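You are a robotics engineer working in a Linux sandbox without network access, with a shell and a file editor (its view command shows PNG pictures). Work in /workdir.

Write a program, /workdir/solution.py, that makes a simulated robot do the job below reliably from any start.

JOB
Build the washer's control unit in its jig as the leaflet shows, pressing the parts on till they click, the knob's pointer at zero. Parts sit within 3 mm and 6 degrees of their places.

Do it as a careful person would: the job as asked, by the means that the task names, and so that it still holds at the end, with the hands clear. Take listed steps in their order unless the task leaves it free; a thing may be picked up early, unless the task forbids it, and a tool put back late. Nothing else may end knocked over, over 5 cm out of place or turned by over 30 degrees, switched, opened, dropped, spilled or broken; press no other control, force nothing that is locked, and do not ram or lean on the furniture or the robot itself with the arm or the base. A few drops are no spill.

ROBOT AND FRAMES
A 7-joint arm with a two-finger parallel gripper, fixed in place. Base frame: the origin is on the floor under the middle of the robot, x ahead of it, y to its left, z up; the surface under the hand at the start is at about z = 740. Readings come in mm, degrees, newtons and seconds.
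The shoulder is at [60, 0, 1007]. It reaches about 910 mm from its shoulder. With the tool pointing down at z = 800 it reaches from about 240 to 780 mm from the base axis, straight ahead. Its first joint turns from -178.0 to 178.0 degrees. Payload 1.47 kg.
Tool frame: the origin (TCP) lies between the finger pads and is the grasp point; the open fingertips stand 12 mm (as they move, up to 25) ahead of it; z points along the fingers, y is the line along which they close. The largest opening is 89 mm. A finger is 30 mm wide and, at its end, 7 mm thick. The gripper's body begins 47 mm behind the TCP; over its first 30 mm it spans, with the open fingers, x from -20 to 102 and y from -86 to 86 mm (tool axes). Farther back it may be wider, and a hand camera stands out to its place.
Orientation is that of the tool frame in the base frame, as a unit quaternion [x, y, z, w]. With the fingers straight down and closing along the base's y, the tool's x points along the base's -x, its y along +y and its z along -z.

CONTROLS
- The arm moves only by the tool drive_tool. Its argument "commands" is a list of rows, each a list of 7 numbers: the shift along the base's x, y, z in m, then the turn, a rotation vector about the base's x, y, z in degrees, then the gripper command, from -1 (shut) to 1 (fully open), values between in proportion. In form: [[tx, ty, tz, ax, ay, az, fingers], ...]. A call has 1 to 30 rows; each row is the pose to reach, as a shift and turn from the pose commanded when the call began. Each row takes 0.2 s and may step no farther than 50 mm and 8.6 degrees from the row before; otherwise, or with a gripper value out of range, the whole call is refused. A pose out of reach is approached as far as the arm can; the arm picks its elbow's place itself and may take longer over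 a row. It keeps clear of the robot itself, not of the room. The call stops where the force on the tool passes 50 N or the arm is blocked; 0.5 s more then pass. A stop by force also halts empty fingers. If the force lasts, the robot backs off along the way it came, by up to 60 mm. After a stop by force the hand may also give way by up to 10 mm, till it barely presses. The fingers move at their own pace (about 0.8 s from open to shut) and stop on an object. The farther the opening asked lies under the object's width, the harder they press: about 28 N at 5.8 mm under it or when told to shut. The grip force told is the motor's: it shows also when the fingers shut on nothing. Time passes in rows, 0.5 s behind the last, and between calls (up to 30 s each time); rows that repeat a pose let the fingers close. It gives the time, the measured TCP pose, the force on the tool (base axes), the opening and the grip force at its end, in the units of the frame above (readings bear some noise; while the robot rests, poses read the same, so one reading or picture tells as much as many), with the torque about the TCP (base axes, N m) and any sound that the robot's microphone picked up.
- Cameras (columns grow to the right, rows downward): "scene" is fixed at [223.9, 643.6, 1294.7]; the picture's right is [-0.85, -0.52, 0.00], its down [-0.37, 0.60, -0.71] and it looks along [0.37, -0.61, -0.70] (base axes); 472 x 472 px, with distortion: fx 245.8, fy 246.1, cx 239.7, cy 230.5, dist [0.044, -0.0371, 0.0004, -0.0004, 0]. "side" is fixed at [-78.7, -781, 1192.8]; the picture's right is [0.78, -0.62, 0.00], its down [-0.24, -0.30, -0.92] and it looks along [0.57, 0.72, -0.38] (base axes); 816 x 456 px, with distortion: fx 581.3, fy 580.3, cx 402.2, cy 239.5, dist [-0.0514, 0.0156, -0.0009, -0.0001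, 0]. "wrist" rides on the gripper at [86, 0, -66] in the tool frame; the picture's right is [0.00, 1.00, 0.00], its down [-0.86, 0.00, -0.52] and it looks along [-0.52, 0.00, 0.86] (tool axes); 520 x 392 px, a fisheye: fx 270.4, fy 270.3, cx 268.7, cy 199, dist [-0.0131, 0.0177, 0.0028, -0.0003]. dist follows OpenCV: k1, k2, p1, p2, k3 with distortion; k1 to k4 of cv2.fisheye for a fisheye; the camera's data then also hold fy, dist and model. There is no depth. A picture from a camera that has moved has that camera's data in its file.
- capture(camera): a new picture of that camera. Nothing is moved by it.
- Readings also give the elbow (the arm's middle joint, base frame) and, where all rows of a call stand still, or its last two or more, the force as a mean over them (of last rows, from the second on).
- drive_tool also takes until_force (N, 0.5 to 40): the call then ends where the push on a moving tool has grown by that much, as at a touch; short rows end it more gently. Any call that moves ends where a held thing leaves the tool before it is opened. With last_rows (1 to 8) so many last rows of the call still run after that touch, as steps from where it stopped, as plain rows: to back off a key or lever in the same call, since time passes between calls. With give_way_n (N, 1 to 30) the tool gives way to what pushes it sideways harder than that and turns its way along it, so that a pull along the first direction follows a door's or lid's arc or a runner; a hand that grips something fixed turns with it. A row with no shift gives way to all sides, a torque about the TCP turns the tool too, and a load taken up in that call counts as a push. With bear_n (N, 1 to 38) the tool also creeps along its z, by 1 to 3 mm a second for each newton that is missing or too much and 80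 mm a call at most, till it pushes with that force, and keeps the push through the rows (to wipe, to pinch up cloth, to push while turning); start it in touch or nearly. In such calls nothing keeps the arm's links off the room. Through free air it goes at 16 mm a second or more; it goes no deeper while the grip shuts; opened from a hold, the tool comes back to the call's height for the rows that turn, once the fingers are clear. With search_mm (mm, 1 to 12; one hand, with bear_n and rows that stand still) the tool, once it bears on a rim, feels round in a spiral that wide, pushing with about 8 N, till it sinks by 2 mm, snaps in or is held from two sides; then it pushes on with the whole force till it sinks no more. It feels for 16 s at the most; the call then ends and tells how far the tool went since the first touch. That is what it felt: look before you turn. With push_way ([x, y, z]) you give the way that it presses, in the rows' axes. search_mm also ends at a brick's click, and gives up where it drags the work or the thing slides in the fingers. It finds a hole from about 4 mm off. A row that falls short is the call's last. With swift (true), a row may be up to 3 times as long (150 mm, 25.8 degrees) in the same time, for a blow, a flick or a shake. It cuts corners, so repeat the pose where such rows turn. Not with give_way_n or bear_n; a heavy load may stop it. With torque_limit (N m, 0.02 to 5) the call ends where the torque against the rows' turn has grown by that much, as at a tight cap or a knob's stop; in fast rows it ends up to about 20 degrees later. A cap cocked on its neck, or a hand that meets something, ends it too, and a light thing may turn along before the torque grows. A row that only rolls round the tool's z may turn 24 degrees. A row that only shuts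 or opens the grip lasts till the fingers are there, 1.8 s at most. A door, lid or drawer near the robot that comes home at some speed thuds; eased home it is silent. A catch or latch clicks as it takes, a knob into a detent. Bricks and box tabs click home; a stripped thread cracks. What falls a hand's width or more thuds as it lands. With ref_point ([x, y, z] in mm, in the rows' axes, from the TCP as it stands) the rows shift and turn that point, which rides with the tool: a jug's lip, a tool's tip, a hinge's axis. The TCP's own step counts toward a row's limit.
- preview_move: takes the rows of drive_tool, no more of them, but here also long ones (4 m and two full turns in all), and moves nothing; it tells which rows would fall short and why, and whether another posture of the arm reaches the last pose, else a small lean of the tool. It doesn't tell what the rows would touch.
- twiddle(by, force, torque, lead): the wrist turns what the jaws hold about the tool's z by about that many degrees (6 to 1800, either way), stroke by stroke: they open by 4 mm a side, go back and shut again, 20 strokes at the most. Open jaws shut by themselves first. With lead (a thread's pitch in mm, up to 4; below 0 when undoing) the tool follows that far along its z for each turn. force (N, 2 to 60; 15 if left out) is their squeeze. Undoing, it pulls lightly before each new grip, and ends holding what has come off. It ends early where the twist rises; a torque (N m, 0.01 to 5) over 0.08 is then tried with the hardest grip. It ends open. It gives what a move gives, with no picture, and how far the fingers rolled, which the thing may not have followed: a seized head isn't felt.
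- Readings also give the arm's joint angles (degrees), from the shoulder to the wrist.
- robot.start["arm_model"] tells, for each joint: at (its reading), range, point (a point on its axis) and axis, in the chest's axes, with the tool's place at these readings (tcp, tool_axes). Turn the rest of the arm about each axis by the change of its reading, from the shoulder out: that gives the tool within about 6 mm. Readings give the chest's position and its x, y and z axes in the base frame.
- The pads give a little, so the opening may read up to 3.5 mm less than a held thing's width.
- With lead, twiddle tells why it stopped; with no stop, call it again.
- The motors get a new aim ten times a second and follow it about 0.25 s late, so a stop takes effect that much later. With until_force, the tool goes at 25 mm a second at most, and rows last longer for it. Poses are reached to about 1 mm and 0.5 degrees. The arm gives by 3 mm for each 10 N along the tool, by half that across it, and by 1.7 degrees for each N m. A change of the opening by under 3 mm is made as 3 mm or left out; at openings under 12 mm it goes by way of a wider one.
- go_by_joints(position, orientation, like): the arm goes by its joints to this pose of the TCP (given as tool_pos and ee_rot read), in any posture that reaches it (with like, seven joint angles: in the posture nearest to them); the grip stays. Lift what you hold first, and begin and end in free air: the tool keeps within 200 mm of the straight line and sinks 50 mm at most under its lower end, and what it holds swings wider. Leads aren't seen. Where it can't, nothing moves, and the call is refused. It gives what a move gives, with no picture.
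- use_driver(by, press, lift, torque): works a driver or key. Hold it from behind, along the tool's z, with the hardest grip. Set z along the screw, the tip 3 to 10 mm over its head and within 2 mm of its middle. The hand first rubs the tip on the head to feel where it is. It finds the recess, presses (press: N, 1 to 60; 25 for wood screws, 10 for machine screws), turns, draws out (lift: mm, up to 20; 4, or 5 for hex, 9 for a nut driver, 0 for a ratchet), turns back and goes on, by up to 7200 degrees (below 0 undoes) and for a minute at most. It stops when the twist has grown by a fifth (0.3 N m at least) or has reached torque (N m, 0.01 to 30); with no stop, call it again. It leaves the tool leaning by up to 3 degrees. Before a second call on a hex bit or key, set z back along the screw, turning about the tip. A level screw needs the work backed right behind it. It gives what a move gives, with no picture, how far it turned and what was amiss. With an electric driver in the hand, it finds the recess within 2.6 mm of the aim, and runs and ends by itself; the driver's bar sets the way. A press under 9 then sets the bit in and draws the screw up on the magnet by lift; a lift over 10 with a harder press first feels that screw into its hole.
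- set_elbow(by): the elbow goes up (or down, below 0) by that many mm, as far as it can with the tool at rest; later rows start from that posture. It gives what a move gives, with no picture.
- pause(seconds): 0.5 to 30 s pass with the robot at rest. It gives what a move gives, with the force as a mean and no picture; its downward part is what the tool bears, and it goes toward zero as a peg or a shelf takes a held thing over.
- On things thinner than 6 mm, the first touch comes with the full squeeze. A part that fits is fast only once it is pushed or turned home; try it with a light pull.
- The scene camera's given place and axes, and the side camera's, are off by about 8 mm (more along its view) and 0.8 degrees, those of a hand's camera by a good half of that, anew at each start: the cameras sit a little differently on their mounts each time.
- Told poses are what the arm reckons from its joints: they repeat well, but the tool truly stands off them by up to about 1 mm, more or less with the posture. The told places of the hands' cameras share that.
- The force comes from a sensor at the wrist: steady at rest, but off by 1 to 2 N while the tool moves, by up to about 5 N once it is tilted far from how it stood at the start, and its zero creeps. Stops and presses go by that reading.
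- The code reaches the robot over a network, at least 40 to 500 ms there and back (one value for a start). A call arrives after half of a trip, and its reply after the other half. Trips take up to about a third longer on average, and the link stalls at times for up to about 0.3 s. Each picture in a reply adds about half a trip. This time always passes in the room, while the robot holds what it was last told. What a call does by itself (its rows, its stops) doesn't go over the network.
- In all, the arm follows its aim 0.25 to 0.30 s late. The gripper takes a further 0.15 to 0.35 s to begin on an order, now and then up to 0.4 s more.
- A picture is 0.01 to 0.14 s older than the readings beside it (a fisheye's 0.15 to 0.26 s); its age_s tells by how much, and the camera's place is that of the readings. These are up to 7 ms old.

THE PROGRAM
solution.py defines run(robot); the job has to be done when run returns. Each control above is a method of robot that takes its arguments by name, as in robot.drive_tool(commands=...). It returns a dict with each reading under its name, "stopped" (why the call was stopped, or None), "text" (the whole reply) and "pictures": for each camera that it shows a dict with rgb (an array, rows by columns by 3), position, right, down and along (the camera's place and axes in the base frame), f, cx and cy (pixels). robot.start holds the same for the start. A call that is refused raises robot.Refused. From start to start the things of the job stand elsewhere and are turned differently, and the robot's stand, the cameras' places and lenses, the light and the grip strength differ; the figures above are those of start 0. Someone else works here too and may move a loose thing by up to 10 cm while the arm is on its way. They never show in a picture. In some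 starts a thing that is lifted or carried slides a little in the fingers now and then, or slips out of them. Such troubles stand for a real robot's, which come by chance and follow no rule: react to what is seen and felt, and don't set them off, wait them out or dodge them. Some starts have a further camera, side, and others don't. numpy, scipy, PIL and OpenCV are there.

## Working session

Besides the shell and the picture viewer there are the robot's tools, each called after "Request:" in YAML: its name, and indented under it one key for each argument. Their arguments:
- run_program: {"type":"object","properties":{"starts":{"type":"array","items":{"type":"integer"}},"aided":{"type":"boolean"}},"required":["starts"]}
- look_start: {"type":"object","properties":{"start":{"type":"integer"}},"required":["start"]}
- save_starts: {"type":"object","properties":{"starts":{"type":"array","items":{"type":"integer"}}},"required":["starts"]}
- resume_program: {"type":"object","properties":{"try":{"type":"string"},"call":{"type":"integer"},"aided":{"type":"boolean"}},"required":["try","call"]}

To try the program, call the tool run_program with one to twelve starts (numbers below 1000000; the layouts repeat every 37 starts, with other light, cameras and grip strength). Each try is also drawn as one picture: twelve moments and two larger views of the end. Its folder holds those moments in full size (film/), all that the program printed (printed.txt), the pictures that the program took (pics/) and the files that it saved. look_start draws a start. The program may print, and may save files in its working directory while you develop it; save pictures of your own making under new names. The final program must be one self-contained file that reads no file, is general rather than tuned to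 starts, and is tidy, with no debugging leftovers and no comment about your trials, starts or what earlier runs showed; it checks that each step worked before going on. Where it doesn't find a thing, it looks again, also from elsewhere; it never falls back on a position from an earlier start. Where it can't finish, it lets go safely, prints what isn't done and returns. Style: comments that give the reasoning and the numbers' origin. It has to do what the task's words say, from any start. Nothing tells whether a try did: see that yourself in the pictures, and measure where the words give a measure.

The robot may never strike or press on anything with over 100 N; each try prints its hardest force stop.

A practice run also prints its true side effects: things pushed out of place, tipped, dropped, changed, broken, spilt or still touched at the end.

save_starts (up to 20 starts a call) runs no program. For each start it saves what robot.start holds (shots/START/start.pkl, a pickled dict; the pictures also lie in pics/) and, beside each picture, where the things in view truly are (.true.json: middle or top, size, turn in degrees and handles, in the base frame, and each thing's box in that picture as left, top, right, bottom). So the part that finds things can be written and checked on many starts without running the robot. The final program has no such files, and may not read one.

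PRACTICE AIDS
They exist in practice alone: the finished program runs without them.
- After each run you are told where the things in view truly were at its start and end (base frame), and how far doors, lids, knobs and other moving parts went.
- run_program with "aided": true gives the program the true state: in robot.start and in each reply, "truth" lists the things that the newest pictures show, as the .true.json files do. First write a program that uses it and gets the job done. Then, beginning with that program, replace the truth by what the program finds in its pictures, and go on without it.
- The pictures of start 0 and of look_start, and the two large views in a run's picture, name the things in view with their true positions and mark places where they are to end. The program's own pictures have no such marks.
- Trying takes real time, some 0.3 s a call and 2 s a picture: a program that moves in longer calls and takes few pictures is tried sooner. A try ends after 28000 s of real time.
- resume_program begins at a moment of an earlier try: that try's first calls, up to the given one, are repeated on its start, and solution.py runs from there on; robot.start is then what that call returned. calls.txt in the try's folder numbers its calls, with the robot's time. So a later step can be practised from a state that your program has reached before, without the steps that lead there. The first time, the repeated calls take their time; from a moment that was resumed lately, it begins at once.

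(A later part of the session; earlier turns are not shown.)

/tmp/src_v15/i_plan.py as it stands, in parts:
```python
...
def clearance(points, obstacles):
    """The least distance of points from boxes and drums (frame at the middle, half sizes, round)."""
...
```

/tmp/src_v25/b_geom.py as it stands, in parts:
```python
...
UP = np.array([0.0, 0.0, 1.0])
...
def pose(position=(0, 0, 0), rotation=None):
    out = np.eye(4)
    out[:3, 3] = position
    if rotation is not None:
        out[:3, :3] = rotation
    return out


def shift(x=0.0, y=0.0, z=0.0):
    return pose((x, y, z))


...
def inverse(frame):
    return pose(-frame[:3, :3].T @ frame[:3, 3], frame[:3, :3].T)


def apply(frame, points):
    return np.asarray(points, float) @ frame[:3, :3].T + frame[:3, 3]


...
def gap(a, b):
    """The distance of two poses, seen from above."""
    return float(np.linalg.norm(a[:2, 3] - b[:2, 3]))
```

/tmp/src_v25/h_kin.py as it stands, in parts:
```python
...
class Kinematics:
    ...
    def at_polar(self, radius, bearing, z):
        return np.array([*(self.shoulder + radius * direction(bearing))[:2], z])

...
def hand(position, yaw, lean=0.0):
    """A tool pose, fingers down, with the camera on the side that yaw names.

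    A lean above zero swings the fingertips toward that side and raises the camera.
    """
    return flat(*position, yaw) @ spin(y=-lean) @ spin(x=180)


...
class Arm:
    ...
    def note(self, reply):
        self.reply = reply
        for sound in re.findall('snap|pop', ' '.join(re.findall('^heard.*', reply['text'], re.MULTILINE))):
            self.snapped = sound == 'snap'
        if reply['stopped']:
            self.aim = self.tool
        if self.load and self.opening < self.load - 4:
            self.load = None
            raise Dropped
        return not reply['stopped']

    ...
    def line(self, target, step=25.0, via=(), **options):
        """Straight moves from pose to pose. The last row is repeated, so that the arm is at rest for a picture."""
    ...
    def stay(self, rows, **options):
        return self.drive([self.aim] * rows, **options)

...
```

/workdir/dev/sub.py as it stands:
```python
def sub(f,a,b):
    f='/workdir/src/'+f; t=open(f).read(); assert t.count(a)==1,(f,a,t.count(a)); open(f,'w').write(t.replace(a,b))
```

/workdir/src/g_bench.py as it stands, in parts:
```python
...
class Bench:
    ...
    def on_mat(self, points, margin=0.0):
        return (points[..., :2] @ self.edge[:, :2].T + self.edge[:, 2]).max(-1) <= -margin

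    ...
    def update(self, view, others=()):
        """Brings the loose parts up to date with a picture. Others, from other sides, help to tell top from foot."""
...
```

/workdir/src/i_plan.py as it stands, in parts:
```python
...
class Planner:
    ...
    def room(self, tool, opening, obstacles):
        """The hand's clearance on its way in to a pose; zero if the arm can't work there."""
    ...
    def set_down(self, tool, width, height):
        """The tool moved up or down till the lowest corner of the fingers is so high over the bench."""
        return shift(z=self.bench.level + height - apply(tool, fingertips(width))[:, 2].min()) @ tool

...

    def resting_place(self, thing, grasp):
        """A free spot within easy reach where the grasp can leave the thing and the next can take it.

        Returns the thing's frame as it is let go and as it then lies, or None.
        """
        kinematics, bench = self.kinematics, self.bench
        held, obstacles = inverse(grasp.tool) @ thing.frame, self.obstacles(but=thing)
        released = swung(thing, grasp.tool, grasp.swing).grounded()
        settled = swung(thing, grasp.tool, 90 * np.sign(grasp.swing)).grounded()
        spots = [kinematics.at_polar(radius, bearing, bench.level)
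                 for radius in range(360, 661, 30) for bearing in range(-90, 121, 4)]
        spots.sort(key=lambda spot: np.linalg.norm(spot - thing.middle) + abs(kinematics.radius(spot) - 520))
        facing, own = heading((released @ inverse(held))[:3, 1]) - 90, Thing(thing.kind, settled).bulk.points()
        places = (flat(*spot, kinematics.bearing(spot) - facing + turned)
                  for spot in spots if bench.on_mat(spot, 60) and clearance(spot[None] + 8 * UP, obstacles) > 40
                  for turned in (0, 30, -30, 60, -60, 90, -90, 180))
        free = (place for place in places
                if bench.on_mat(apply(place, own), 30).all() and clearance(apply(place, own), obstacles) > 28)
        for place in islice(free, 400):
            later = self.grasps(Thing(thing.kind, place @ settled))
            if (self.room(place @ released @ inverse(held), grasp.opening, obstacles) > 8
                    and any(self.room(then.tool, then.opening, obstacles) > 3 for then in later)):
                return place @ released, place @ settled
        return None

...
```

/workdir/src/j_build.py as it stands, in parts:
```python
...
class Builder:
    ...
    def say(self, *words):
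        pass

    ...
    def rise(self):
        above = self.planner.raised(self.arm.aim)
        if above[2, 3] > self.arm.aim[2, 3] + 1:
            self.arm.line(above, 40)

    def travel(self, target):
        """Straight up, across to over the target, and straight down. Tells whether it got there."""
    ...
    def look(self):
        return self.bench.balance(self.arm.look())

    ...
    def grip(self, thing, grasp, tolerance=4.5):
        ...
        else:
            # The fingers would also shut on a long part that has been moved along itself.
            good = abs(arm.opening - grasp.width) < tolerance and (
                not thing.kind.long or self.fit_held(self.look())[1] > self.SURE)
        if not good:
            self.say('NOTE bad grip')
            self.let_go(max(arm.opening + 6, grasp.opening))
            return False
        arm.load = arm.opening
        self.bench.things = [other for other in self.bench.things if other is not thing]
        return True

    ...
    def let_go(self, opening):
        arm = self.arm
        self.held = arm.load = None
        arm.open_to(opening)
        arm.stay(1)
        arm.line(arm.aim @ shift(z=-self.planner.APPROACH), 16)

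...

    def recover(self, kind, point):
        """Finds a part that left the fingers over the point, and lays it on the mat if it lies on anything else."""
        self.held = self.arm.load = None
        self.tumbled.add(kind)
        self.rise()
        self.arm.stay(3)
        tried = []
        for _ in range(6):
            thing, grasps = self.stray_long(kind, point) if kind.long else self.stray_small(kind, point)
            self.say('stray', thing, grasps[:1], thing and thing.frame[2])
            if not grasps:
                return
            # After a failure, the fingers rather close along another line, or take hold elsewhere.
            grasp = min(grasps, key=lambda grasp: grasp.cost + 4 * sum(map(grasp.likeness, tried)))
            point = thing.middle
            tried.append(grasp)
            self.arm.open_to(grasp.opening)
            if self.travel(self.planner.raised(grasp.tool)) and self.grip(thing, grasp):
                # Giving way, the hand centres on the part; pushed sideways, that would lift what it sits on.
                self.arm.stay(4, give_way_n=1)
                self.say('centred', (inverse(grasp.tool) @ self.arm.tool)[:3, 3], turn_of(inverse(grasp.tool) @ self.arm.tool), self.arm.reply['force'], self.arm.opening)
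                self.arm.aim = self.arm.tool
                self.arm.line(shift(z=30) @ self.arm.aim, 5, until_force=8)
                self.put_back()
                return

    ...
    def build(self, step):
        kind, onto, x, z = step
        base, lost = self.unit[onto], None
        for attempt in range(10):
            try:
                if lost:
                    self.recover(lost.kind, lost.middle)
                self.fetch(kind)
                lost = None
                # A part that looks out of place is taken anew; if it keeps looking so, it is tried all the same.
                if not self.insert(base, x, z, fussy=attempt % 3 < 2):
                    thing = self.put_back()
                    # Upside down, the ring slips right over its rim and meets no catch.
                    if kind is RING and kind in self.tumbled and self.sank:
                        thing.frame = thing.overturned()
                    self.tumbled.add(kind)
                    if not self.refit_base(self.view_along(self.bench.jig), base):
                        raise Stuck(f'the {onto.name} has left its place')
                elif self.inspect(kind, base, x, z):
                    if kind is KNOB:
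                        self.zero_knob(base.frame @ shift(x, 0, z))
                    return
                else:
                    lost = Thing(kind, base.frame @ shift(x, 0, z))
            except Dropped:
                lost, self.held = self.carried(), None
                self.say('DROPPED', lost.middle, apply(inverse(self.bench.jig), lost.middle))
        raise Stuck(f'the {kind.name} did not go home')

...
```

```bash
cd /workdir && cp -r src /tmp/src_v26 && cat > tmp/e.py <<'E'
exec(open('dev/sub.py').read())
sub('i_plan.py','''    def resting_place(self, thing, grasp):
''','''    def free_spots(self, near, obstacles):
        """Free spots of the mat, well off its edge; those near a point and in the middle of the reach come first."""
        kinematics, bench = self.kinematics, self.bench
        spots = [kinematics.at_polar(radius, bearing, bench.level)
                 for radius in range(360, 661, 30) for bearing in range(-90, 121, 4)]
        spots.sort(key=lambda spot: np.linalg.norm(spot - near) + abs(kinematics.radius(spot) - 520))
        return (spot for spot in spots if bench.on_mat(spot, 60) and clearance(spot[None] + 8 * UP, obstacles) > 40)

    def resting_place(self, thing, grasp):
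''')
sub('i_plan.py','''        spots = [kinematics.at_polar(radius, bearing, bench.level)
                 for radius in range(360, 661, 30) for bearing in range(-90, 121, 4)]
        spots.sort(key=lambda spot: np.linalg.norm(spot - thing.middle) + abs(kinematics.radius(spot) - 520))
        facing,''','''        facing,''')
sub('i_plan.py','''                  for spot in spots if bench.on_mat(spot, 60) and clearance(spot[None] + 8 * UP, obstacles) > 40
                  for turned in''','''                  for spot in self.free_spots(thing.middle, obstacles) for turned in''')
sub('j_build.py','''    def recover(self, kind, point):
        """Finds a part that left the fingers over the point, and lays it on the mat if it lies on anything else."""
        self.held = self.arm.load = None
        self.tumbled.add(kind)
        self.rise()
        self.arm.stay(3)
        tried = []
''','''    def empty_hand(self, point):
        """Opens the fingers close over the mat: a part that slipped over the point may still be caught between them."""
        planner, obstacles = self.planner, self.planner.obstacles()
        for spot in planner.free_spots(point, obstacles):
            tool = planner.set_down(hand(spot, self.kinematics.bearing(spot)), 0, 15)
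            # If the part did fall, it most likely lies within 60 mm of the point.
            if gap(tool, pose(point)) > 90 and self.bench.on_mat(spot, 120) and planner.room(tool, 60, obstacles) > 20:
                if self.travel(shift(z=40) @ tool):
                    self.arm.line(tool, 5, until_force=3)
                    self.let_go(60)
                    self.rise()
                    self.bench.update(self.look())
                    self.say('emptied', spot, self.bench.things[-1:])
                return

    def recover(self, kind, point):
        """Finds a part that left the fingers over the point, and lays it on the mat if it lies on anything else."""
        self.tumbled.add(kind)
        tried = []
''')
sub('j_build.py','''                self.say('DROPPED', lost.middle, apply(inverse(self.bench.jig), lost.middle))
''','''                self.say('DROPPED', lost.middle, apply(inverse(self.bench.jig), lost.middle), self.arm.opening)
                self.empty_hand(lost.middle)
''')
sub('j_build.py','''        arm.load = arm.opening
        self.bench''','''        # What is fished up askew may settle in the fingers, and get narrower.
        arm.load = min(arm.opening, *thing.kind.size) if fishing else arm.opening
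        self.bench''')
sub('h_kin.py','''        if self.load and self.opening < self.load - 4:
''','''        if self.load and (self.opening < self.load - 4 or 'left the tool' in str(reply['stopped'])):
''')
E
python3 tmp/e.py; grep -h "left the tool" runs/0[23]*/log.txt | awk '{print $NF}' | sort -n | uniq -c | tail -12; grep -h -A1 "left the tool" runs/0[23]*/log.txt | grep -v -E "left the tool|DROPPED|^--" | head
```

```text
      1 18.7
      1 18.9
      1 21.6
      1 27.9
      1 28.4
      1 29.7
      1 31.6
      1 32.8
      1 34.8
      1 39.5
      1 43.2
      1 48.4
 193.3 c139 v37 stray <circuit board [425.8 434.8] -100 b=0.87> () [ -0.     0.     1.   740.01]
 380.0 c240 !! None ['heard: thud'] 88.4
 702.5 c390 v57 gripped 13.70 14.10 28.10 [-0.22 -0.01  0.39]
 990.0 c546 v87 examined 3 <grey cap [560.5  45.7] -107 LYING b=0.50>
 634.3 c357 v47 examined 3 <red cap [ 529.9 -158.3] -148 LYING b=0.54>
 675.6 c376 v49 gripped 13.90 14.10 27.60 [-0.5  0.2 -0.2]
```

```bash
cd /workdir && for f in runs/0[23]*/log.txt; do awk -v f=$f '{a[NR]=$0} END{for(i=1;i<=NR;i++) if(a[i]~/left the tool/ && a[i+1]!~/DROPPED/){print f; for(k=i-2;k<=i+1;k++) print substr(a[k],1,150)}}' $f; done
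```

```text
runs/026_start112/log.txt
 165.8 c120 !! the held thing left the tool; the commanded pose is now the measured one ['heard: thud'] 0.0
 165.8 c120 v31 DROPPED [426.2  436.54 866.43] [-296.78 -127.73  126.43]
 166.2 c121 !! stopped in row 1: the held thing left the tool; the commanded pose is now the measured one [] 0.0
 193.3 c139 v37 stray <circuit board [425.8 434.8] -100 b=0.87> () [ -0.     0.     1.   740.01]
runs/029_start0/log.txt
 354.5 c223 v17 gripped 13.90 14.10 27.60 [-0.35  0.21 -0.21]
 371.5 c235 v17 gripped 13.90 14.10 28.60 [ 0.28 -0.    0.29]
 374.9 c237 !! stopped in row 6: the held thing left the tool; the commanded pose is now the measured one [] 0.0
 380.0 c240 !! None ['heard: thud'] 88.4
runs/029_start12/log.txt
 679.7 c379 v57 seen grey cap <grey cap [560.2 201.1] -63 LYING b=2.37> (<flip yaw -60 lean 62/0> ([[563.  83. 751.]] [[563.1  82.5 747. ]]))
 687.1 c382 v57 gripped 13.70 14.10 28.20 [ 0.39 -0.12 -0.33]
 688.8 c383 !! stopped in row 5: the held thing left the tool; the commanded pose is now the measured one ['heard: thud'] 0.0
 702.5 c390 v57 gripped 13.70 14.10 28.10 [-0.22 -0.01  0.39]
runs/029_start12/log.txt
 964.6 c529 v83 seen grey cap <grey cap [594.1  83.2] 87 LYING b=0.45> (<flip yaw 87 lean 50/0> ([[589.7  91.9 742.6]] [[591.6  93.6 740. ]]))
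 971.5 c532 v83 gripped 13.70 14.10 28.00 [ 0.14 -0.06  0.  ]
 973.0 c533 !! stopped in row 4: the held thing left the tool; the commanded pose is now the measured one [] 0.0
 990.0 c546 v87 examined 3 <grey cap [560.5  45.7] -107 LYING b=0.50>
runs/029_start8/log.txt
 605.4 c343 v43 gripped 13.60 14.10 28.10 [-0.26  0.19 -0.02]
 607.2 c344 v43 !! REFUSED it found no way there; nothing moved [ 589.62 -178.7   889.87] [-19.19  19.41   0.   105.59   1.96  52.45 147.67] [ -30.1  
 613.9 c345 !! stopped in row 29: the held thing left the tool; the commanded pose is now the measured one ['heard: thud'] 0.0
 634.3 c357 v47 examined 3 <red cap [ 529.9 -158.3] -148 LYING b=0.54>
runs/029_start8/log.txt
 648.1 c363 v49 seen red cap <red cap [ 529.  -157.5] -147 LYING b=0.62> (<flip yaw -147 lean 62/0> ([[ 489.  -210.5  742.5]] [[ 491.5 -210.3  739.9]]
 660.1 c368 v49 gripped 13.90 14.10 27.60 [ 0.06 -0.12 -0.27]
 661.8 c369 !! stopped in row 5: the held thing left the tool; the commanded pose is now the measured one [] 0.0
 675.6 c376 v49 gripped 13.90 14.10 27.60 [-0.5  0.2 -0.2]
```

```bash
cd /workdir && cat > tmp/e.py <<'E'
exec(open('dev/sub.py').read())
sub('j_build.py','''        planner, obstacles = self.planner, self.planner.obstacles()
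        for spot in planner.free_spots(point, obstacles):
''','''        planner, obstacles = self.planner, self.planner.obstacles()
        # The robot may notice the loss only now, and end this move; so it is not one that counts.
        self.arm.line(shift(z=10) @ self.arm.aim)
        for spot in planner.free_spots(point, obstacles):
''')
E
python3 tmp/e.py; python3 dev/tidy.py; dev/mk.sh dev/debug.py; python3 -c "print([(n,n%37) for n in range(125,138)])"
```

```text
line 1528 121                   for spot in self.free_spots(thing.middle, obstacles)
unused run
unused attributes set()
2177 lines
[(125, 14), (126, 15), (127, 16), (128, 17), (129, 18), (130, 19), (131, 20), (132, 21), (133, 22), (134, 23), (135, 24), (136, 25), (137, 26)]
```

Request:
run_program:
  starts: [125,126,127,128,129,130,131,132,133,134,135,136]
  aided: true

```text
start 125: the program ran to its end; ended at 1076 s after 564 calls; force stops 0; side effects: none; picture: runs/034_start125/film.png
truly, at the start (base frame, mm): unit housing middle [353.0, 431.0, 748.0], turned -90.0 degrees; circuit board middle [483.0, 407.0, 750.0], turned -85.0 degrees; purple capacitor middle [354.0, 247.0, 749.0], turned 76.0 degrees; selector switch middle [335.0, -11.0, 751.0], turned 168.0 degrees; display module middle [453.0, -259.0, 748.0], turned 177.0 degrees; buzzer middle [591.0, -14.0, 748.0], turned 114.0 degrees; relay middle [332.0, -183.0, 748.0], turned 86.0 degrees; relay middle [397.0, 181.0, 748.0], turned -90.0 degrees; relay middle [492.0, -368.0, 748.0], turned 21.0 degrees; fascia middle [615.0, 459.0, 753.0], turned 109.0 degrees; display bezel middle [427.0, -186.0, 744.0], turned 48.0 degrees; dial ring middle [688.0, -420.0, 744.0], turned 57.0 degrees; programme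 knob middle [665.0, -90.0, 752.0], turned -80.0 degrees; red button cap middle [657.0, 171.0, 746.0], turned -63.0 degrees; grey button cap middle [523.0, -273.0, 746.0], turned -2.0 degrees; grey button cap middle [347.0, -80.0, 746.0], turned -1.0 degrees
truly, at the end (base frame, mm): unit housing middle [504.0, 101.0, 759.0], turned -90.0 degrees; circuit board middle [505.0, 91.0, 767.0], turned -90.0 degrees; purple capacitor middle [505.0, 200.0, 768.0], turned -58.0 degrees; selector switch middle [505.0, 165.0, 777.0], turned 90.0 degrees; display module middle [505.0, 91.0, 768.0], turned -90.0 degrees; buzzer middle [505.0, 53.0, 767.0], turned -141.0 degrees; relay middle [505.0, 5.0, 768.0], turned -90.0 degrees; relay middle [505.0, 29.0, 768.0], turned 90.0 degrees; relay middle [505.0, -19.0, 768.0], turned -90.0 degrees; fascia middle [504.0, 91.0, 776.0], turned -90.0 degrees; display bezel middle [504.0, 91.0, 787.0], turned 90.0 degrees; dial ring middle [504.0, 165.0, 787.0], turned -38.0 degrees; programme knob middle [505.0, 165.0, 795.0], turned -89.0 degrees; red button cap middle [504.0, 205.0, 788.0], turned -63.0 degrees; grey button cap middle [504.0, 23.0, 788.0], turned 103.0 degrees; grey button cap middle [504.0, 45.0, 788.0], turned 104.0 degrees

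start 126: the program ran to its end; ended at 1017 s after 600 calls; force stops 0; side effects: none; picture: runs/034_start126/film.png
truly, at the start (base frame, mm): unit housing middle [314.0, 174.0, 748.0], turned -89.0 degrees; circuit board middle [407.0, 308.0, 750.0], turned 93.0 degrees; purple capacitor middle [302.0, -34.0, 749.0], turned -51.0 degrees; selector switch middle [618.0, -260.0, 751.0], turned 113.0 degrees; display module middle [396.0, -376.0, 748.0], turned 121.0 degrees; buzzer middle [456.0, -411.0, 748.0], turned -57.0 degrees; relay middle [574.0, -103.0, 748.0], turned 79.0 degrees; relay middle [449.0, -453.0, 748.0], turned -161.0 degrees; relay middle [349.0, -168.0, 748.0], turned 125.0 degrees; fascia middle [591.0, 327.0, 753.0], turned -160.0 degrees; display bezel middle [429.0, -248.0, 744.0], turned 9.0 degrees; dial ring middle [550.0, -165.0, 744.0], turned 152.0 degrees; programme knob middle [602.0, -50.0, 752.0], turned 68.0 degrees; red button cap middle [651.0, -335.0, 746.0], turned -9.0 degrees; grey button cap middle [563.0, 30.0, 746.0], turned -15.0 degrees; grey button cap middle [480.0, -331.0, 746.0], turned 70.0 degrees
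truly, at the end (base frame, mm): unit housing middle [454.0, 0.0, 759.0], turned -90.0 degrees; circuit board middle [454.0, -10.0, 767.0], turned -90.0 degrees; purple capacitor middle [454.0, 99.0, 768.0], turned -66.0 degrees; selector switch middle [454.0, 64.0, 777.0], turned 180.0 degrees; display module middle [454.0, -10.0, 768.0], turned -90.0 degrees; buzzer middle [454.0, -48.0, 767.0], turned 138.0 degrees; relay middle [454.0, -72.0, 768.0], turned -90.0 degrees; relay middle [454.0, -120.0, 768.0], turned 90.0 degrees; relay middle [454.0, -96.0, 768.0], turned -89.0 degrees; fascia middle [454.0, -9.0, 776.0], turned -90.0 degrees; display bezel middle [454.0, -9.0, 787.0], turned 91.0 degrees; dial ring middle [454.0, 65.0, 787.0], turned 106.0 degrees; programme knob middle [454.0, 64.0, 795.0], turned -89.0 degrees; red button cap middle [454.0, 105.0, 788.0], turned -11.0 degrees; grey button cap middle [454.0, -77.0, 788.0], turned 75.0 degrees; grey button cap middle [454.0, -99.0, 788.0], turned -80.0 degrees

start 127: the program ran to its end; ended at 1302 s after 711 calls; force stops 0; side effects: none; picture: runs/034_start127/film.png
truly, at the start (base frame, mm): unit housing middle [319.0, 379.0, 748.0], turned -90.0 degrees; circuit board middle [531.0, 378.0, 750.0], turned -164.0 degrees; purple capacitor middle [296.0, 12.0, 749.0], turned 150.0 degrees; selector switch middle [337.0, 97.0, 751.0], turned 72.0 degrees; display module middle [577.0, -74.0, 748.0], turned 167.0 degrees; buzzer middle [338.0, -154.0, 748.0], turned -37.0 degrees; relay middle [341.0, -314.0, 748.0], turned 164.0 degrees; relay middle [350.0, -108.0, 748.0], turned 22.0 degrees; relay middle [409.0, -123.0, 748.0], turned -167.0 degrees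; fascia middle [573.0, 137.0, 753.0], turned -95.0 degrees; display bezel middle [453.0, -387.0, 744.0], turned -139.0 degrees; dial ring middle [671.0, -211.0, 744.0], turned -82.0 degrees; programme knob middle [492.0, -136.0, 752.0], turned 3.0 degrees; red button cap middle [643.0, 126.0, 746.0], turned 116.0 degrees; grey button cap middle [637.0, -139.0, 746.0], turned -47.0 degrees; grey button cap middle [363.0, 15.0, 746.0], turned -122.0 degrees
truly, at the end (base frame, mm): unit housing middle [454.0, 100.0, 759.0], turned -90.0 degrees; circuit board middle [454.0, 90.0, 767.0], turned -90.0 degrees; purple capacitor middle [455.0, 199.0, 768.0], turned 60.0 degrees; selector switch middle [455.0, 164.0, 777.0], turned -1.0 degrees; display module middle [454.0, 90.0, 768.0], turned -90.0 degrees; buzzer middle [454.0, 52.0, 767.0], turned 172.0 degrees; relay middle [454.0, -20.0, 768.0], turned -90.0 degrees; relay middle [454.0, 4.0, 768.0], turned 89.0 degrees; relay middle [454.0, 28.0, 768.0], turned -90.0 degrees; fascia middle [454.0, 90.0, 776.0], turned -90.0 degrees; display bezel middle [454.0, 90.0, 787.0], turned -90.0 degrees; dial ring middle [454.0, 164.0, 787.0], turned -165.0 degrees; programme knob middle [455.0, 164.0, 795.0], turned -91.0 degrees; red button cap middle [454.0, 204.0, 788.0], turned -109.0 degrees; grey button cap middle [454.0, 22.0, 788.0], turned 44.0 degrees; grey button cap middle [454.0, 44.0, 788.0], turned -104.0 degrees

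start 128: the program ran to its end; ended at 1101 s after 586 calls; force stops 0; side effects: none; picture: runs/034_start128/film.png
truly, at the start (base frame, mm): unit housing middle [376.0, 426.0, 748.0], turned -107.0 degrees; circuit board middle [489.0, 396.0, 750.0], turned -88.0 degrees; purple capacitor middle [394.0, -376.0, 749.0], turned -114.0 degrees; selector switch middle [666.0, -142.0, 751.0], turned -113.0 degrees; display module middle [592.0, -403.0, 748.0], turned 59.0 degrees; buzzer middle [758.0, -384.0, 748.0], turned -180.0 degrees; relay middle [379.0, 22.0, 748.0], turned -25.0 degrees; relay middle [325.0, -267.0, 748.0], turned 75.0 degrees; relay middle [391.0, -57.0, 748.0], turned -5.0 degrees; fascia middle [629.0, 246.0, 753.0], turned 101.0 degrees; display bezel middle [405.0, -280.0, 744.0], turned -24.0 degrees; dial ring middle [530.0, -156.0, 744.0], turned 60.0 degrees; programme knob middle [629.0, 81.0, 752.0], turned -102.0 degrees; red button cap middle [612.0, -88.0, 746.0], turned -26.0 degrees; grey button cap middle [570.0, -222.0, 746.0], turned -124.0 degrees; grey button cap middle [600.0, 23.0, 746.0], turned 175.0 degrees
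truly, at the end (base frame, mm): unit housing middle [506.0, 100.0, 759.0], turned -90.0 degrees; circuit board middle [506.0, 90.0, 767.0], turned -90.0 degrees; purple capacitor middle [506.0, 199.0, 768.0], turned 156.0 degrees; selector switch middle [506.0, 164.0, 777.0], turned 0.0 degrees; display module middle [506.0, 90.0, 768.0], turned 90.0 degrees; buzzer middle [506.0, 52.0, 767.0], turned -106.0 degrees; relay middle [506.0, 28.0, 768.0], turned 90.0 degrees; relay middle [506.0, -20.0, 768.0], turned -90.0 degrees; relay middle [506.0, 4.0, 768.0], turned 90.0 degrees; fascia middle [506.0, 91.0, 776.0], turned -90.0 degrees; display bezel middle [506.0, 91.0, 787.0], turned 90.0 degrees; dial ring middle [506.0, 165.0, 787.0], turned 1.0 degrees; programme knob middle [506.0, 164.0, 795.0], turned -90.0 degrees; red button cap middle [506.0, 205.0, 788.0], turned -117.0 degrees; grey button cap middle [506.0, 23.0, 788.0], turned 70.0 degrees; grey button cap middle [506.0, 45.0, 788.0], turned -111.0 degrees

start 129: the program ran to its end; ended at 973 s after 556 calls; force stops 0; side effects: none; picture: runs/034_start129/film.png
truly, at the start (base frame, mm): unit housing middle [375.0, 520.0, 748.0], turned -90.0 degrees; circuit board middle [486.0, 448.0, 750.0], turned -96.0 degrees; purple capacitor middle [736.0, -230.0, 749.0], turned -62.0 degrees; selector switch middle [401.0, 48.0, 751.0], turned 16.0 degrees; display module middle [439.0, -210.0, 748.0], turned 72.0 degrees; buzzer middle [394.0, -281.0, 748.0], turned 53.0 degrees; relay middle [371.0, -239.0, 748.0], turned -73.0 degrees; relay middle [614.0, -27.0, 748.0], turned -53.0 degrees; relay middle [593.0, -126.0, 748.0], turned 138.0 degrees; fascia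 middle [596.0, 415.0, 753.0], turned -97.0 degrees; display bezel middle [502.0, -436.0, 744.0], turned 32.0 degrees; dial ring middle [469.0, -352.0, 744.0], turned -16.0 degrees; programme knob middle [356.0, -190.0, 752.0], turned -72.0 degrees; red button cap middle [592.0, 77.0, 746.0], turned 111.0 degrees; grey button cap middle [528.0, -320.0, 746.0], turned -23.0 degrees; grey button cap middle [521.0, -225.0, 746.0], turned -167.0 degrees
truly, at the end (base frame, mm): unit housing middle [506.0, 100.0, 759.0], turned -90.0 degrees; circuit board middle [506.0, 90.0, 767.0], turned -90.0 degrees; purple capacitor middle [506.0, 199.0, 768.0], turned -170.0 degrees; selector switch middle [506.0, 164.0, 777.0], turned 0.0 degrees; display module middle [506.0, 90.0, 768.0], turned 90.0 degrees; buzzer middle [506.0, 52.0, 767.0], turned -80.0 degrees; relay middle [505.0, -20.0, 768.0], turned 90.0 degrees; relay middle [506.0, 28.0, 768.0], turned 90.0 degrees; relay middle [506.0, 4.0, 768.0], turned -90.0 degrees; fascia middle [506.0, 90.0, 776.0], turned -90.0 degrees; display bezel middle [506.0, 90.0, 787.0], turned 89.0 degrees; dial ring middle [506.0, 164.0, 787.0], turned -105.0 degrees; programme knob middle [506.0, 164.0, 795.0], turned -89.0 degrees; red button cap middle [506.0, 204.0, 788.0], turned 20.0 degrees; grey button cap middle [505.0, 0.0, 788.0], turned 172.0 degrees; grey button cap middle [505.0, 44.0, 788.0], turned -77.0 degrees

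start 130: the program ran to its end; ended at 1036 s after 511 calls; force stops 0; side effects: none; picture: runs/034_start130/film.png
truly, at the start (base frame, mm): unit housing middle [300.0, 506.0, 748.0], turned -82.0 degrees; circuit board middle [686.0, 395.0, 750.0], turned -73.0 degrees; purple capacitor middle [651.0, -31.0, 749.0], turned -26.0 degrees; selector switch middle [381.0, -149.0, 751.0], turned 12.0 degrees; display module middle [534.0, -226.0, 748.0], turned 22.0 degrees; buzzer middle [287.0, 37.0, 748.0], turned 76.0 degrees; relay middle [588.0, 0.0, 748.0], turned 107.0 degrees; relay middle [524.0, -152.0, 748.0], turned -169.0 degrees; relay middle [648.0, -269.0, 748.0], turned 55.0 degrees; fascia middle [451.0, 424.0, 753.0], turned 114.0 degrees; display bezel middle [347.0, -221.0, 744.0], turned -33.0 degrees; dial ring middle [437.0, -408.0, 744.0], turned 95.0 degrees; programme knob middle [548.0, -67.0, 752.0], turned 96.0 degrees; red button cap middle [319.0, -95.0, 746.0], turned -78.0 degrees; grey button cap middle [365.0, -279.0, 746.0], turned 79.0 degrees; grey button cap middle [623.0, -92.0, 746.0], turned 5.0 degrees
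truly, at the end (base frame, mm): unit housing middle [455.0, 100.0, 759.0], turned -90.0 degrees; circuit board middle [455.0, 90.0, 767.0], turned -90.0 degrees; purple capacitor middle [455.0, 199.0, 768.0], turned 108.0 degrees; selector switch middle [455.0, 164.0, 777.0], turned -180.0 degrees; display module middle [455.0, 90.0, 768.0], turned 91.0 degrees; buzzer middle [456.0, 52.0, 767.0], turned 167.0 degrees; relay middle [456.0, 28.0, 768.0], turned -89.0 degrees; relay middle [456.0, -20.0, 768.0], turned -90.0 degrees; fascia middle [455.0, 90.0, 776.0], turned -90.0 degrees; display bezel middle [455.0, 90.0, 787.0], turned 90.0 degrees; dial ring middle [455.0, 164.0, 787.0], turned 126.0 degrees; programme knob middle [455.0, 164.0, 795.0], turned -90.0 degrees; red button cap middle [454.0, 204.0, 788.0], turned -78.0 degrees; grey button cap middle [455.0, 0.0, 788.0], turned -56.0 degrees; grey button cap middle [455.0, 22.0, 788.0], turned -175.0 degrees; grey button cap middle [455.0, 44.0, 788.0], turned -96.0 degrees

start 131: the program ran to its end; ended at 1066 s after 553 calls; force stops 0; side effects: none; picture: runs/034_start131/film.png
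truly, at the start (base frame, mm): unit housing middle [6.0, 529.0, 748.0], turned 139.0 degrees; circuit board middle [21.0, 711.0, 750.0], turned -57.0 degrees; purple capacitor middle [378.0, 63.0, 749.0], turned -18.0 degrees; selector switch middle [218.0, 288.0, 751.0], turned 68.0 degrees; display module middle [536.0, 113.0, 748.0], turned 65.0 degrees; buzzer middle [511.0, 46.0, 748.0], turned 1.0 degrees; relay middle [430.0, 90.0, 748.0], turned -171.0 degrees; relay middle [619.0, 226.0, 748.0], turned -176.0 degrees; relay middle [488.0, 345.0, 748.0], turned 100.0 degrees; fascia middle [214.0, 780.0, 753.0], turned -64.0 degrees; display bezel middle [686.0, 246.0, 744.0], turned -105.0 degrees; dial ring middle [189.0, 346.0, 744.0], turned -152.0 degrees; programme knob middle [279.0, 179.0, 752.0], turned 19.0 degrees; red button cap middle [570.0, 404.0, 746.0], turned -99.0 degrees; grey button cap middle [486.0, 420.0, 746.0], turned 138.0 degrees; grey button cap middle [346.0, 469.0, 746.0], turned -148.0 degrees
truly, at the end (base frame, mm): unit housing middle [287.0, 427.0, 759.0], turned -45.0 degrees; circuit board middle [294.0, 420.0, 767.0], turned -45.0 degrees; purple capacitor middle [217.0, 497.0, 768.0], turned -61.0 degrees; selector switch middle [242.0, 473.0, 777.0], turned 45.0 degrees; display module middle [294.0, 420.0, 768.0], turned 135.0 degrees; buzzer middle [321.0, 393.0, 767.0], turned 137.0 degrees; relay middle [372.0, 342.0, 768.0], turned -45.0 degrees; relay middle [355.0, 359.0, 768.0], turned -45.0 degrees; relay middle [338.0, 376.0, 768.0], turned -45.0 degrees; fascia middle [294.0, 420.0, 776.0], turned -45.0 degrees; display bezel middle [294.0, 420.0, 787.0], turned -45.0 degrees; dial ring middle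 [242.0, 473.0, 787.0], turned -150.0 degrees; programme knob middle [242.0, 473.0, 795.0], turned -45.0 degrees; red button cap middle [213.0, 501.0, 788.0], turned 35.0 degrees; grey button cap middle [342.0, 372.0, 788.0], turned -87.0 degrees; grey button cap middle [326.0, 388.0, 788.0], turned -63.0 degrees

start 132: the program ran to its end; ended at 1077 s after 561 calls; force stops 0; side effects: none; picture: runs/034_start132/film.png
truly, at the start (base frame, mm): unit housing middle [83.0, 522.0, 748.0], turned -46.0 degrees; circuit board middle [170.0, 645.0, 750.0], turned -35.0 degrees; purple capacitor middle [597.0, 201.0, 749.0], turned -108.0 degrees; selector switch middle [289.0, 320.0, 751.0], turned -106.0 degrees; display module middle [320.0, 260.0, 748.0], turned -149.0 degrees; buzzer middle [758.0, 294.0, 748.0], turned 100.0 degrees; relay middle [549.0, 369.0, 748.0], turned -14.0 degrees; relay middle [505.0, 454.0, 748.0], turned -88.0 degrees; relay middle [664.0, 305.0, 748.0], turned -158.0 degrees; fascia middle [363.0, 630.0, 753.0], turned -30.0 degrees; display bezel middle [692.0, 48.0, 744.0], turned 115.0 degrees; dial ring middle [664.0, -49.0, 744.0], turned 74.0 degrees; programme knob middle [621.0, 146.0, 752.0], turned -2.0 degrees; red button cap middle [410.0, 243.0, 746.0], turned 34.0 degrees; grey button cap middle [401.0, 155.0, 746.0], turned -174.0 degrees; grey button cap middle [819.0, 192.0, 746.0], turned -8.0 degrees
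truly, at the end (base frame, mm): unit housing middle [393.0, 392.0, 759.0], turned -45.0 degrees; circuit board middle [400.0, 385.0, 767.0], turned -45.0 degrees; purple capacitor middle [323.0, 463.0, 768.0], turned -169.0 degrees; selector switch middle [348.0, 438.0, 777.0], turned 44.0 degrees; display module middle [400.0, 385.0, 768.0], turned -45.0 degrees; buzzer middle [427.0, 358.0, 767.0], turned 78.0 degrees; relay middle [477.0, 307.0, 768.0], turned 135.0 degrees; relay middle [444.0, 341.0, 768.0], turned 135.0 degrees; relay middle [460.0, 324.0, 768.0], turned -45.0 degrees; fascia middle [400.0, 385.0, 776.0], turned -45.0 degrees; display bezel middle [400.0, 385.0, 787.0], turned 135.0 degrees; dial ring middle [347.0, 438.0, 787.0], turned 29.0 degrees; programme knob middle [348.0, 438.0, 795.0], turned -45.0 degrees; red button cap middle [319.0, 466.0, 788.0], turned -60.0 degrees; grey button cap middle [432.0, 352.0, 788.0], turned -69.0 degrees; grey button cap middle [463.0, 321.0, 788.0], turned -10.0 degrees

start 133: the program ran to its end; ended at 1108 s after 533 calls; force stops 0; side effects: none; picture: runs/034_start133/film.png
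truly, at the start (base frame, mm): unit housing middle [341.0, 495.0, 748.0], turned 87.0 degrees; circuit board middle [441.0, 480.0, 750.0], turned -94.0 degrees; purple capacitor middle [364.0, -202.0, 749.0], turned -47.0 degrees; selector switch middle [452.0, -141.0, 751.0], turned 176.0 degrees; display module middle [358.0, -17.0, 748.0], turned 120.0 degrees; buzzer middle [421.0, -223.0, 748.0], turned 119.0 degrees; relay middle [489.0, -384.0, 748.0], turned -81.0 degrees; relay middle [450.0, -266.0, 748.0], turned 159.0 degrees; relay middle [644.0, 110.0, 748.0], turned 163.0 degrees; fascia middle [648.0, 511.0, 753.0], turned -108.0 degrees; display bezel middle [357.0, -135.0, 744.0], turned -19.0 degrees; dial ring middle [821.0, -178.0, 744.0], turned -145.0 degrees; programme knob middle [375.0, 40.0, 752.0], turned -71.0 degrees; red button cap middle [345.0, 87.0, 746.0], turned 80.0 degrees; grey button cap middle [711.0, 65.0, 746.0], turned 1.0 degrees; grey button cap middle [528.0, -70.0, 746.0], turned -136.0 degrees
truly, at the end (base frame, mm): unit housing middle [505.0, 150.0, 759.0], turned -90.0 degrees; circuit board middle [506.0, 140.0, 767.0], turned -90.0 degrees; purple capacitor middle [506.0, 249.0, 768.0], turned -17.0 degrees; selector switch middle [506.0, 214.0, 777.0], turned -180.0 degrees; display module middle [506.0, 140.0, 768.0], turned 90.0 degrees; buzzer middle [506.0, 102.0, 767.0], turned -32.0 degrees; relay middle [506.0, 30.0, 768.0], turned 90.0 degrees; relay middle [506.0, 54.0, 768.0], turned -90.0 degrees; relay middle [506.0, 78.0, 768.0], turned -90.0 degrees; fascia middle [505.0, 140.0, 776.0], turned -90.0 degrees; display bezel middle [505.0, 140.0, 787.0], turned 90.0 degrees; dial ring middle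 [506.0, 214.0, 787.0], turned 67.0 degrees; programme knob middle [506.0, 214.0, 795.0], turned -91.0 degrees; red button cap middle [506.0, 254.0, 788.0], turned -71.0 degrees; grey button cap middle [505.0, 50.0, 788.0], turned -134.0 degrees; grey button cap middle [505.0, 72.0, 788.0], turned 58.0 degrees

start 134: the program ran to its end; ended at 1305 s after 681 calls; force stops 0; side effects: none; picture: runs/034_start134/film.png
truly, at the start (base frame, mm): unit housing middle [354.0, 272.0, 748.0], turned -91.0 degrees; circuit board middle [438.0, 347.0, 750.0], turned -88.0 degrees; purple capacitor middle [359.0, 12.0, 749.0], turned -70.0 degrees; selector switch middle [443.0, -241.0, 751.0], turned 22.0 degrees; display module middle [643.0, -448.0, 748.0], turned -75.0 degrees; buzzer middle [459.0, -504.0, 748.0], turned 21.0 degrees; relay middle [586.0, -95.0, 748.0], turned -117.0 degrees; relay middle [360.0, -35.0, 748.0], turned 86.0 degrees; relay middle [606.0, -152.0, 748.0], turned -95.0 degrees; fascia middle [594.0, 404.0, 753.0], turned -117.0 degrees; display bezel middle [391.0, -351.0, 744.0], turned 107.0 degrees; dial ring middle [286.0, -106.0, 744.0], turned -101.0 degrees; programme knob middle [500.0, -289.0, 752.0], turned 126.0 degrees; red button cap middle [598.0, -6.0, 746.0], turned 39.0 degrees; grey button cap middle [574.0, 34.0, 746.0], turned -16.0 degrees; grey button cap middle [316.0, -328.0, 746.0], turned 117.0 degrees
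truly, at the end (base frame, mm): unit housing middle [456.0, 0.0, 759.0], turned -90.0 degrees; circuit board middle [456.0, -10.0, 767.0], turned -90.0 degrees; purple capacitor middle [456.0, 99.0, 768.0], turned -162.0 degrees; selector switch middle [456.0, 64.0, 777.0], turned -180.0 degrees; display module middle [456.0, -10.0, 768.0], turned -90.0 degrees; buzzer middle [456.0, -48.0, 767.0], turned -144.0 degrees; relay middle [456.0, -120.0, 768.0], turned 90.0 degrees; relay middle [456.0, -72.0, 768.0], turned -90.0 degrees; relay middle [456.0, -96.0, 768.0], turned 91.0 degrees; fascia middle [456.0, -10.0, 776.0], turned -90.0 degrees; display bezel middle [456.0, -10.0, 787.0], turned -89.0 degrees; dial ring middle [456.0, 64.0, 787.0], turned -176.0 degrees; programme knob middle [456.0, 64.0, 795.0], turned -91.0 degrees; red button cap middle [456.0, 104.0, 788.0], turned 25.0 degrees; grey button cap middle [456.0, -56.0, 788.0], turned 52.0 degrees; grey button cap middle [456.0, -78.0, 788.0], turned -109.0 degrees

start 135: the program ran to its end; ended at 880 s after 523 calls; force stops 0; side effects: none; picture: runs/034_start135/film.png
truly, at the start (base frame, mm): unit housing middle [45.0, 476.0, 748.0], turned 148.0 degrees; circuit board middle [65.0, 648.0, 750.0], turned 134.0 degrees; purple capacitor middle [439.0, 409.0, 749.0], turned 82.0 degrees; selector switch middle [712.0, 167.0, 751.0], turned -104.0 degrees; display module middle [486.0, 150.0, 748.0], turned -97.0 degrees; buzzer middle [544.0, 162.0, 748.0], turned 120.0 degrees; relay middle [630.0, -114.0, 748.0], turned 50.0 degrees; relay middle [231.0, 300.0, 748.0], turned 26.0 degrees; relay middle [453.0, 498.0, 748.0], turned -115.0 degrees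; fascia middle [272.0, 685.0, 753.0], turned 160.0 degrees; display bezel middle [556.0, 51.0, 744.0], turned -61.0 degrees; dial ring middle [523.0, 411.0, 744.0], turned -65.0 degrees; programme knob middle [827.0, 133.0, 752.0], turned -35.0 degrees; red button cap middle [437.0, 16.0, 746.0], turned -127.0 degrees; grey button cap middle [311.0, 247.0, 746.0], turned -122.0 degrees; grey button cap middle [639.0, 156.0, 746.0], turned -175.0 degrees
truly, at the end (base frame, mm): unit housing middle [358.0, 357.0, 759.0], turned -45.0 degrees; circuit board middle [365.0, 351.0, 767.0], turned -45.0 degrees; purple capacitor middle [288.0, 428.0, 768.0], turned 37.0 degrees; selector switch middle [312.0, 403.0, 777.0], turned -135.0 degrees; display module middle [365.0, 351.0, 768.0], turned -45.0 degrees; buzzer middle [392.0, 324.0, 767.0], turned -120.0 degrees; relay middle [442.0, 273.0, 768.0], turned -45.0 degrees; relay middle [425.0, 290.0, 768.0], turned 135.0 degrees; relay middle [408.0, 307.0, 768.0], turned 136.0 degrees; fascia middle [365.0, 351.0, 776.0], turned -45.0 degrees; display bezel middle [365.0, 351.0, 787.0], turned -45.0 degrees; dial ring middle [312.0, 403.0, 787.0], turned -63.0 degrees; programme knob middle [312.0, 403.0, 795.0], turned -45.0 degrees; red button cap middle [284.0, 431.0, 788.0], turned -171.0 degrees; grey button cap middle [397.0, 318.0, 788.0], turned -167.0 degrees; grey button cap middle [413.0, 302.0, 788.0], turned -55.0 degrees

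start 136: the program ran to its end; ended at 1297 s after 723 calls; force stops 0; side effects: none; picture: runs/034_start136/film.png
truly, at the start (base frame, mm): unit housing middle [66.0, 511.0, 748.0], turned -63.0 degrees; circuit board middle [110.0, 637.0, 750.0], turned -49.0 degrees; purple capacitor middle [541.0, 268.0, 749.0], turned -41.0 degrees; selector switch middle [606.0, 377.0, 751.0], turned 63.0 degrees; display module middle [252.0, 369.0, 748.0], turned -47.0 degrees; buzzer middle [543.0, 198.0, 748.0], turned 129.0 degrees; relay middle [211.0, 320.0, 748.0], turned -175.0 degrees; relay middle [778.0, 148.0, 748.0], turned -28.0 degrees; relay middle [649.0, 308.0, 748.0], turned 90.0 degrees; fascia middle [245.0, 712.0, 753.0], turned 114.0 degrees; display bezel middle [340.0, 269.0, 744.0], turned -32.0 degrees; dial ring middle [562.0, 19.0, 744.0], turned -112.0 degrees; programme knob middle [534.0, 465.0, 752.0], turned -26.0 degrees; red button cap middle [455.0, 195.0, 746.0], turned 65.0 degrees; grey button cap middle [447.0, 239.0, 746.0], turned 109.0 degrees; grey button cap middle [581.0, 85.0, 746.0], turned -129.0 degrees
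truly, at the end (base frame, mm): unit housing middle [357.0, 428.0, 759.0], turned -45.0 degrees; circuit board middle [364.0, 421.0, 767.0], turned -45.0 degrees; purple capacitor middle [287.0, 499.0, 768.0], turned -118.0 degrees; selector switch middle [312.0, 474.0, 777.0], turned -135.0 degrees; display module middle [364.0, 421.0, 768.0], turned -45.0 degrees; buzzer middle [391.0, 395.0, 767.0], turned -111.0 degrees; relay middle [408.0, 377.0, 768.0], turned -46.0 degrees; relay middle [442.0, 343.0, 768.0], turned 134.0 degrees; relay middle [425.0, 360.0, 768.0], turned -45.0 degrees; fascia middle [364.0, 422.0, 776.0], turned -45.0 degrees; display bezel middle [364.0, 422.0, 787.0], turned -46.0 degrees; dial ring middle [312.0, 474.0, 787.0], turned -57.0 degrees; programme knob middle [312.0, 474.0, 795.0], turned -44.0 degrees; red button cap middle [284.0, 502.0, 788.0], turned -10.0 degrees; grey button cap middle [412.0, 373.0, 788.0], turned 110.0 degrees; grey button cap middle [428.0, 358.0, 788.0], turned -12.0 degrees
```

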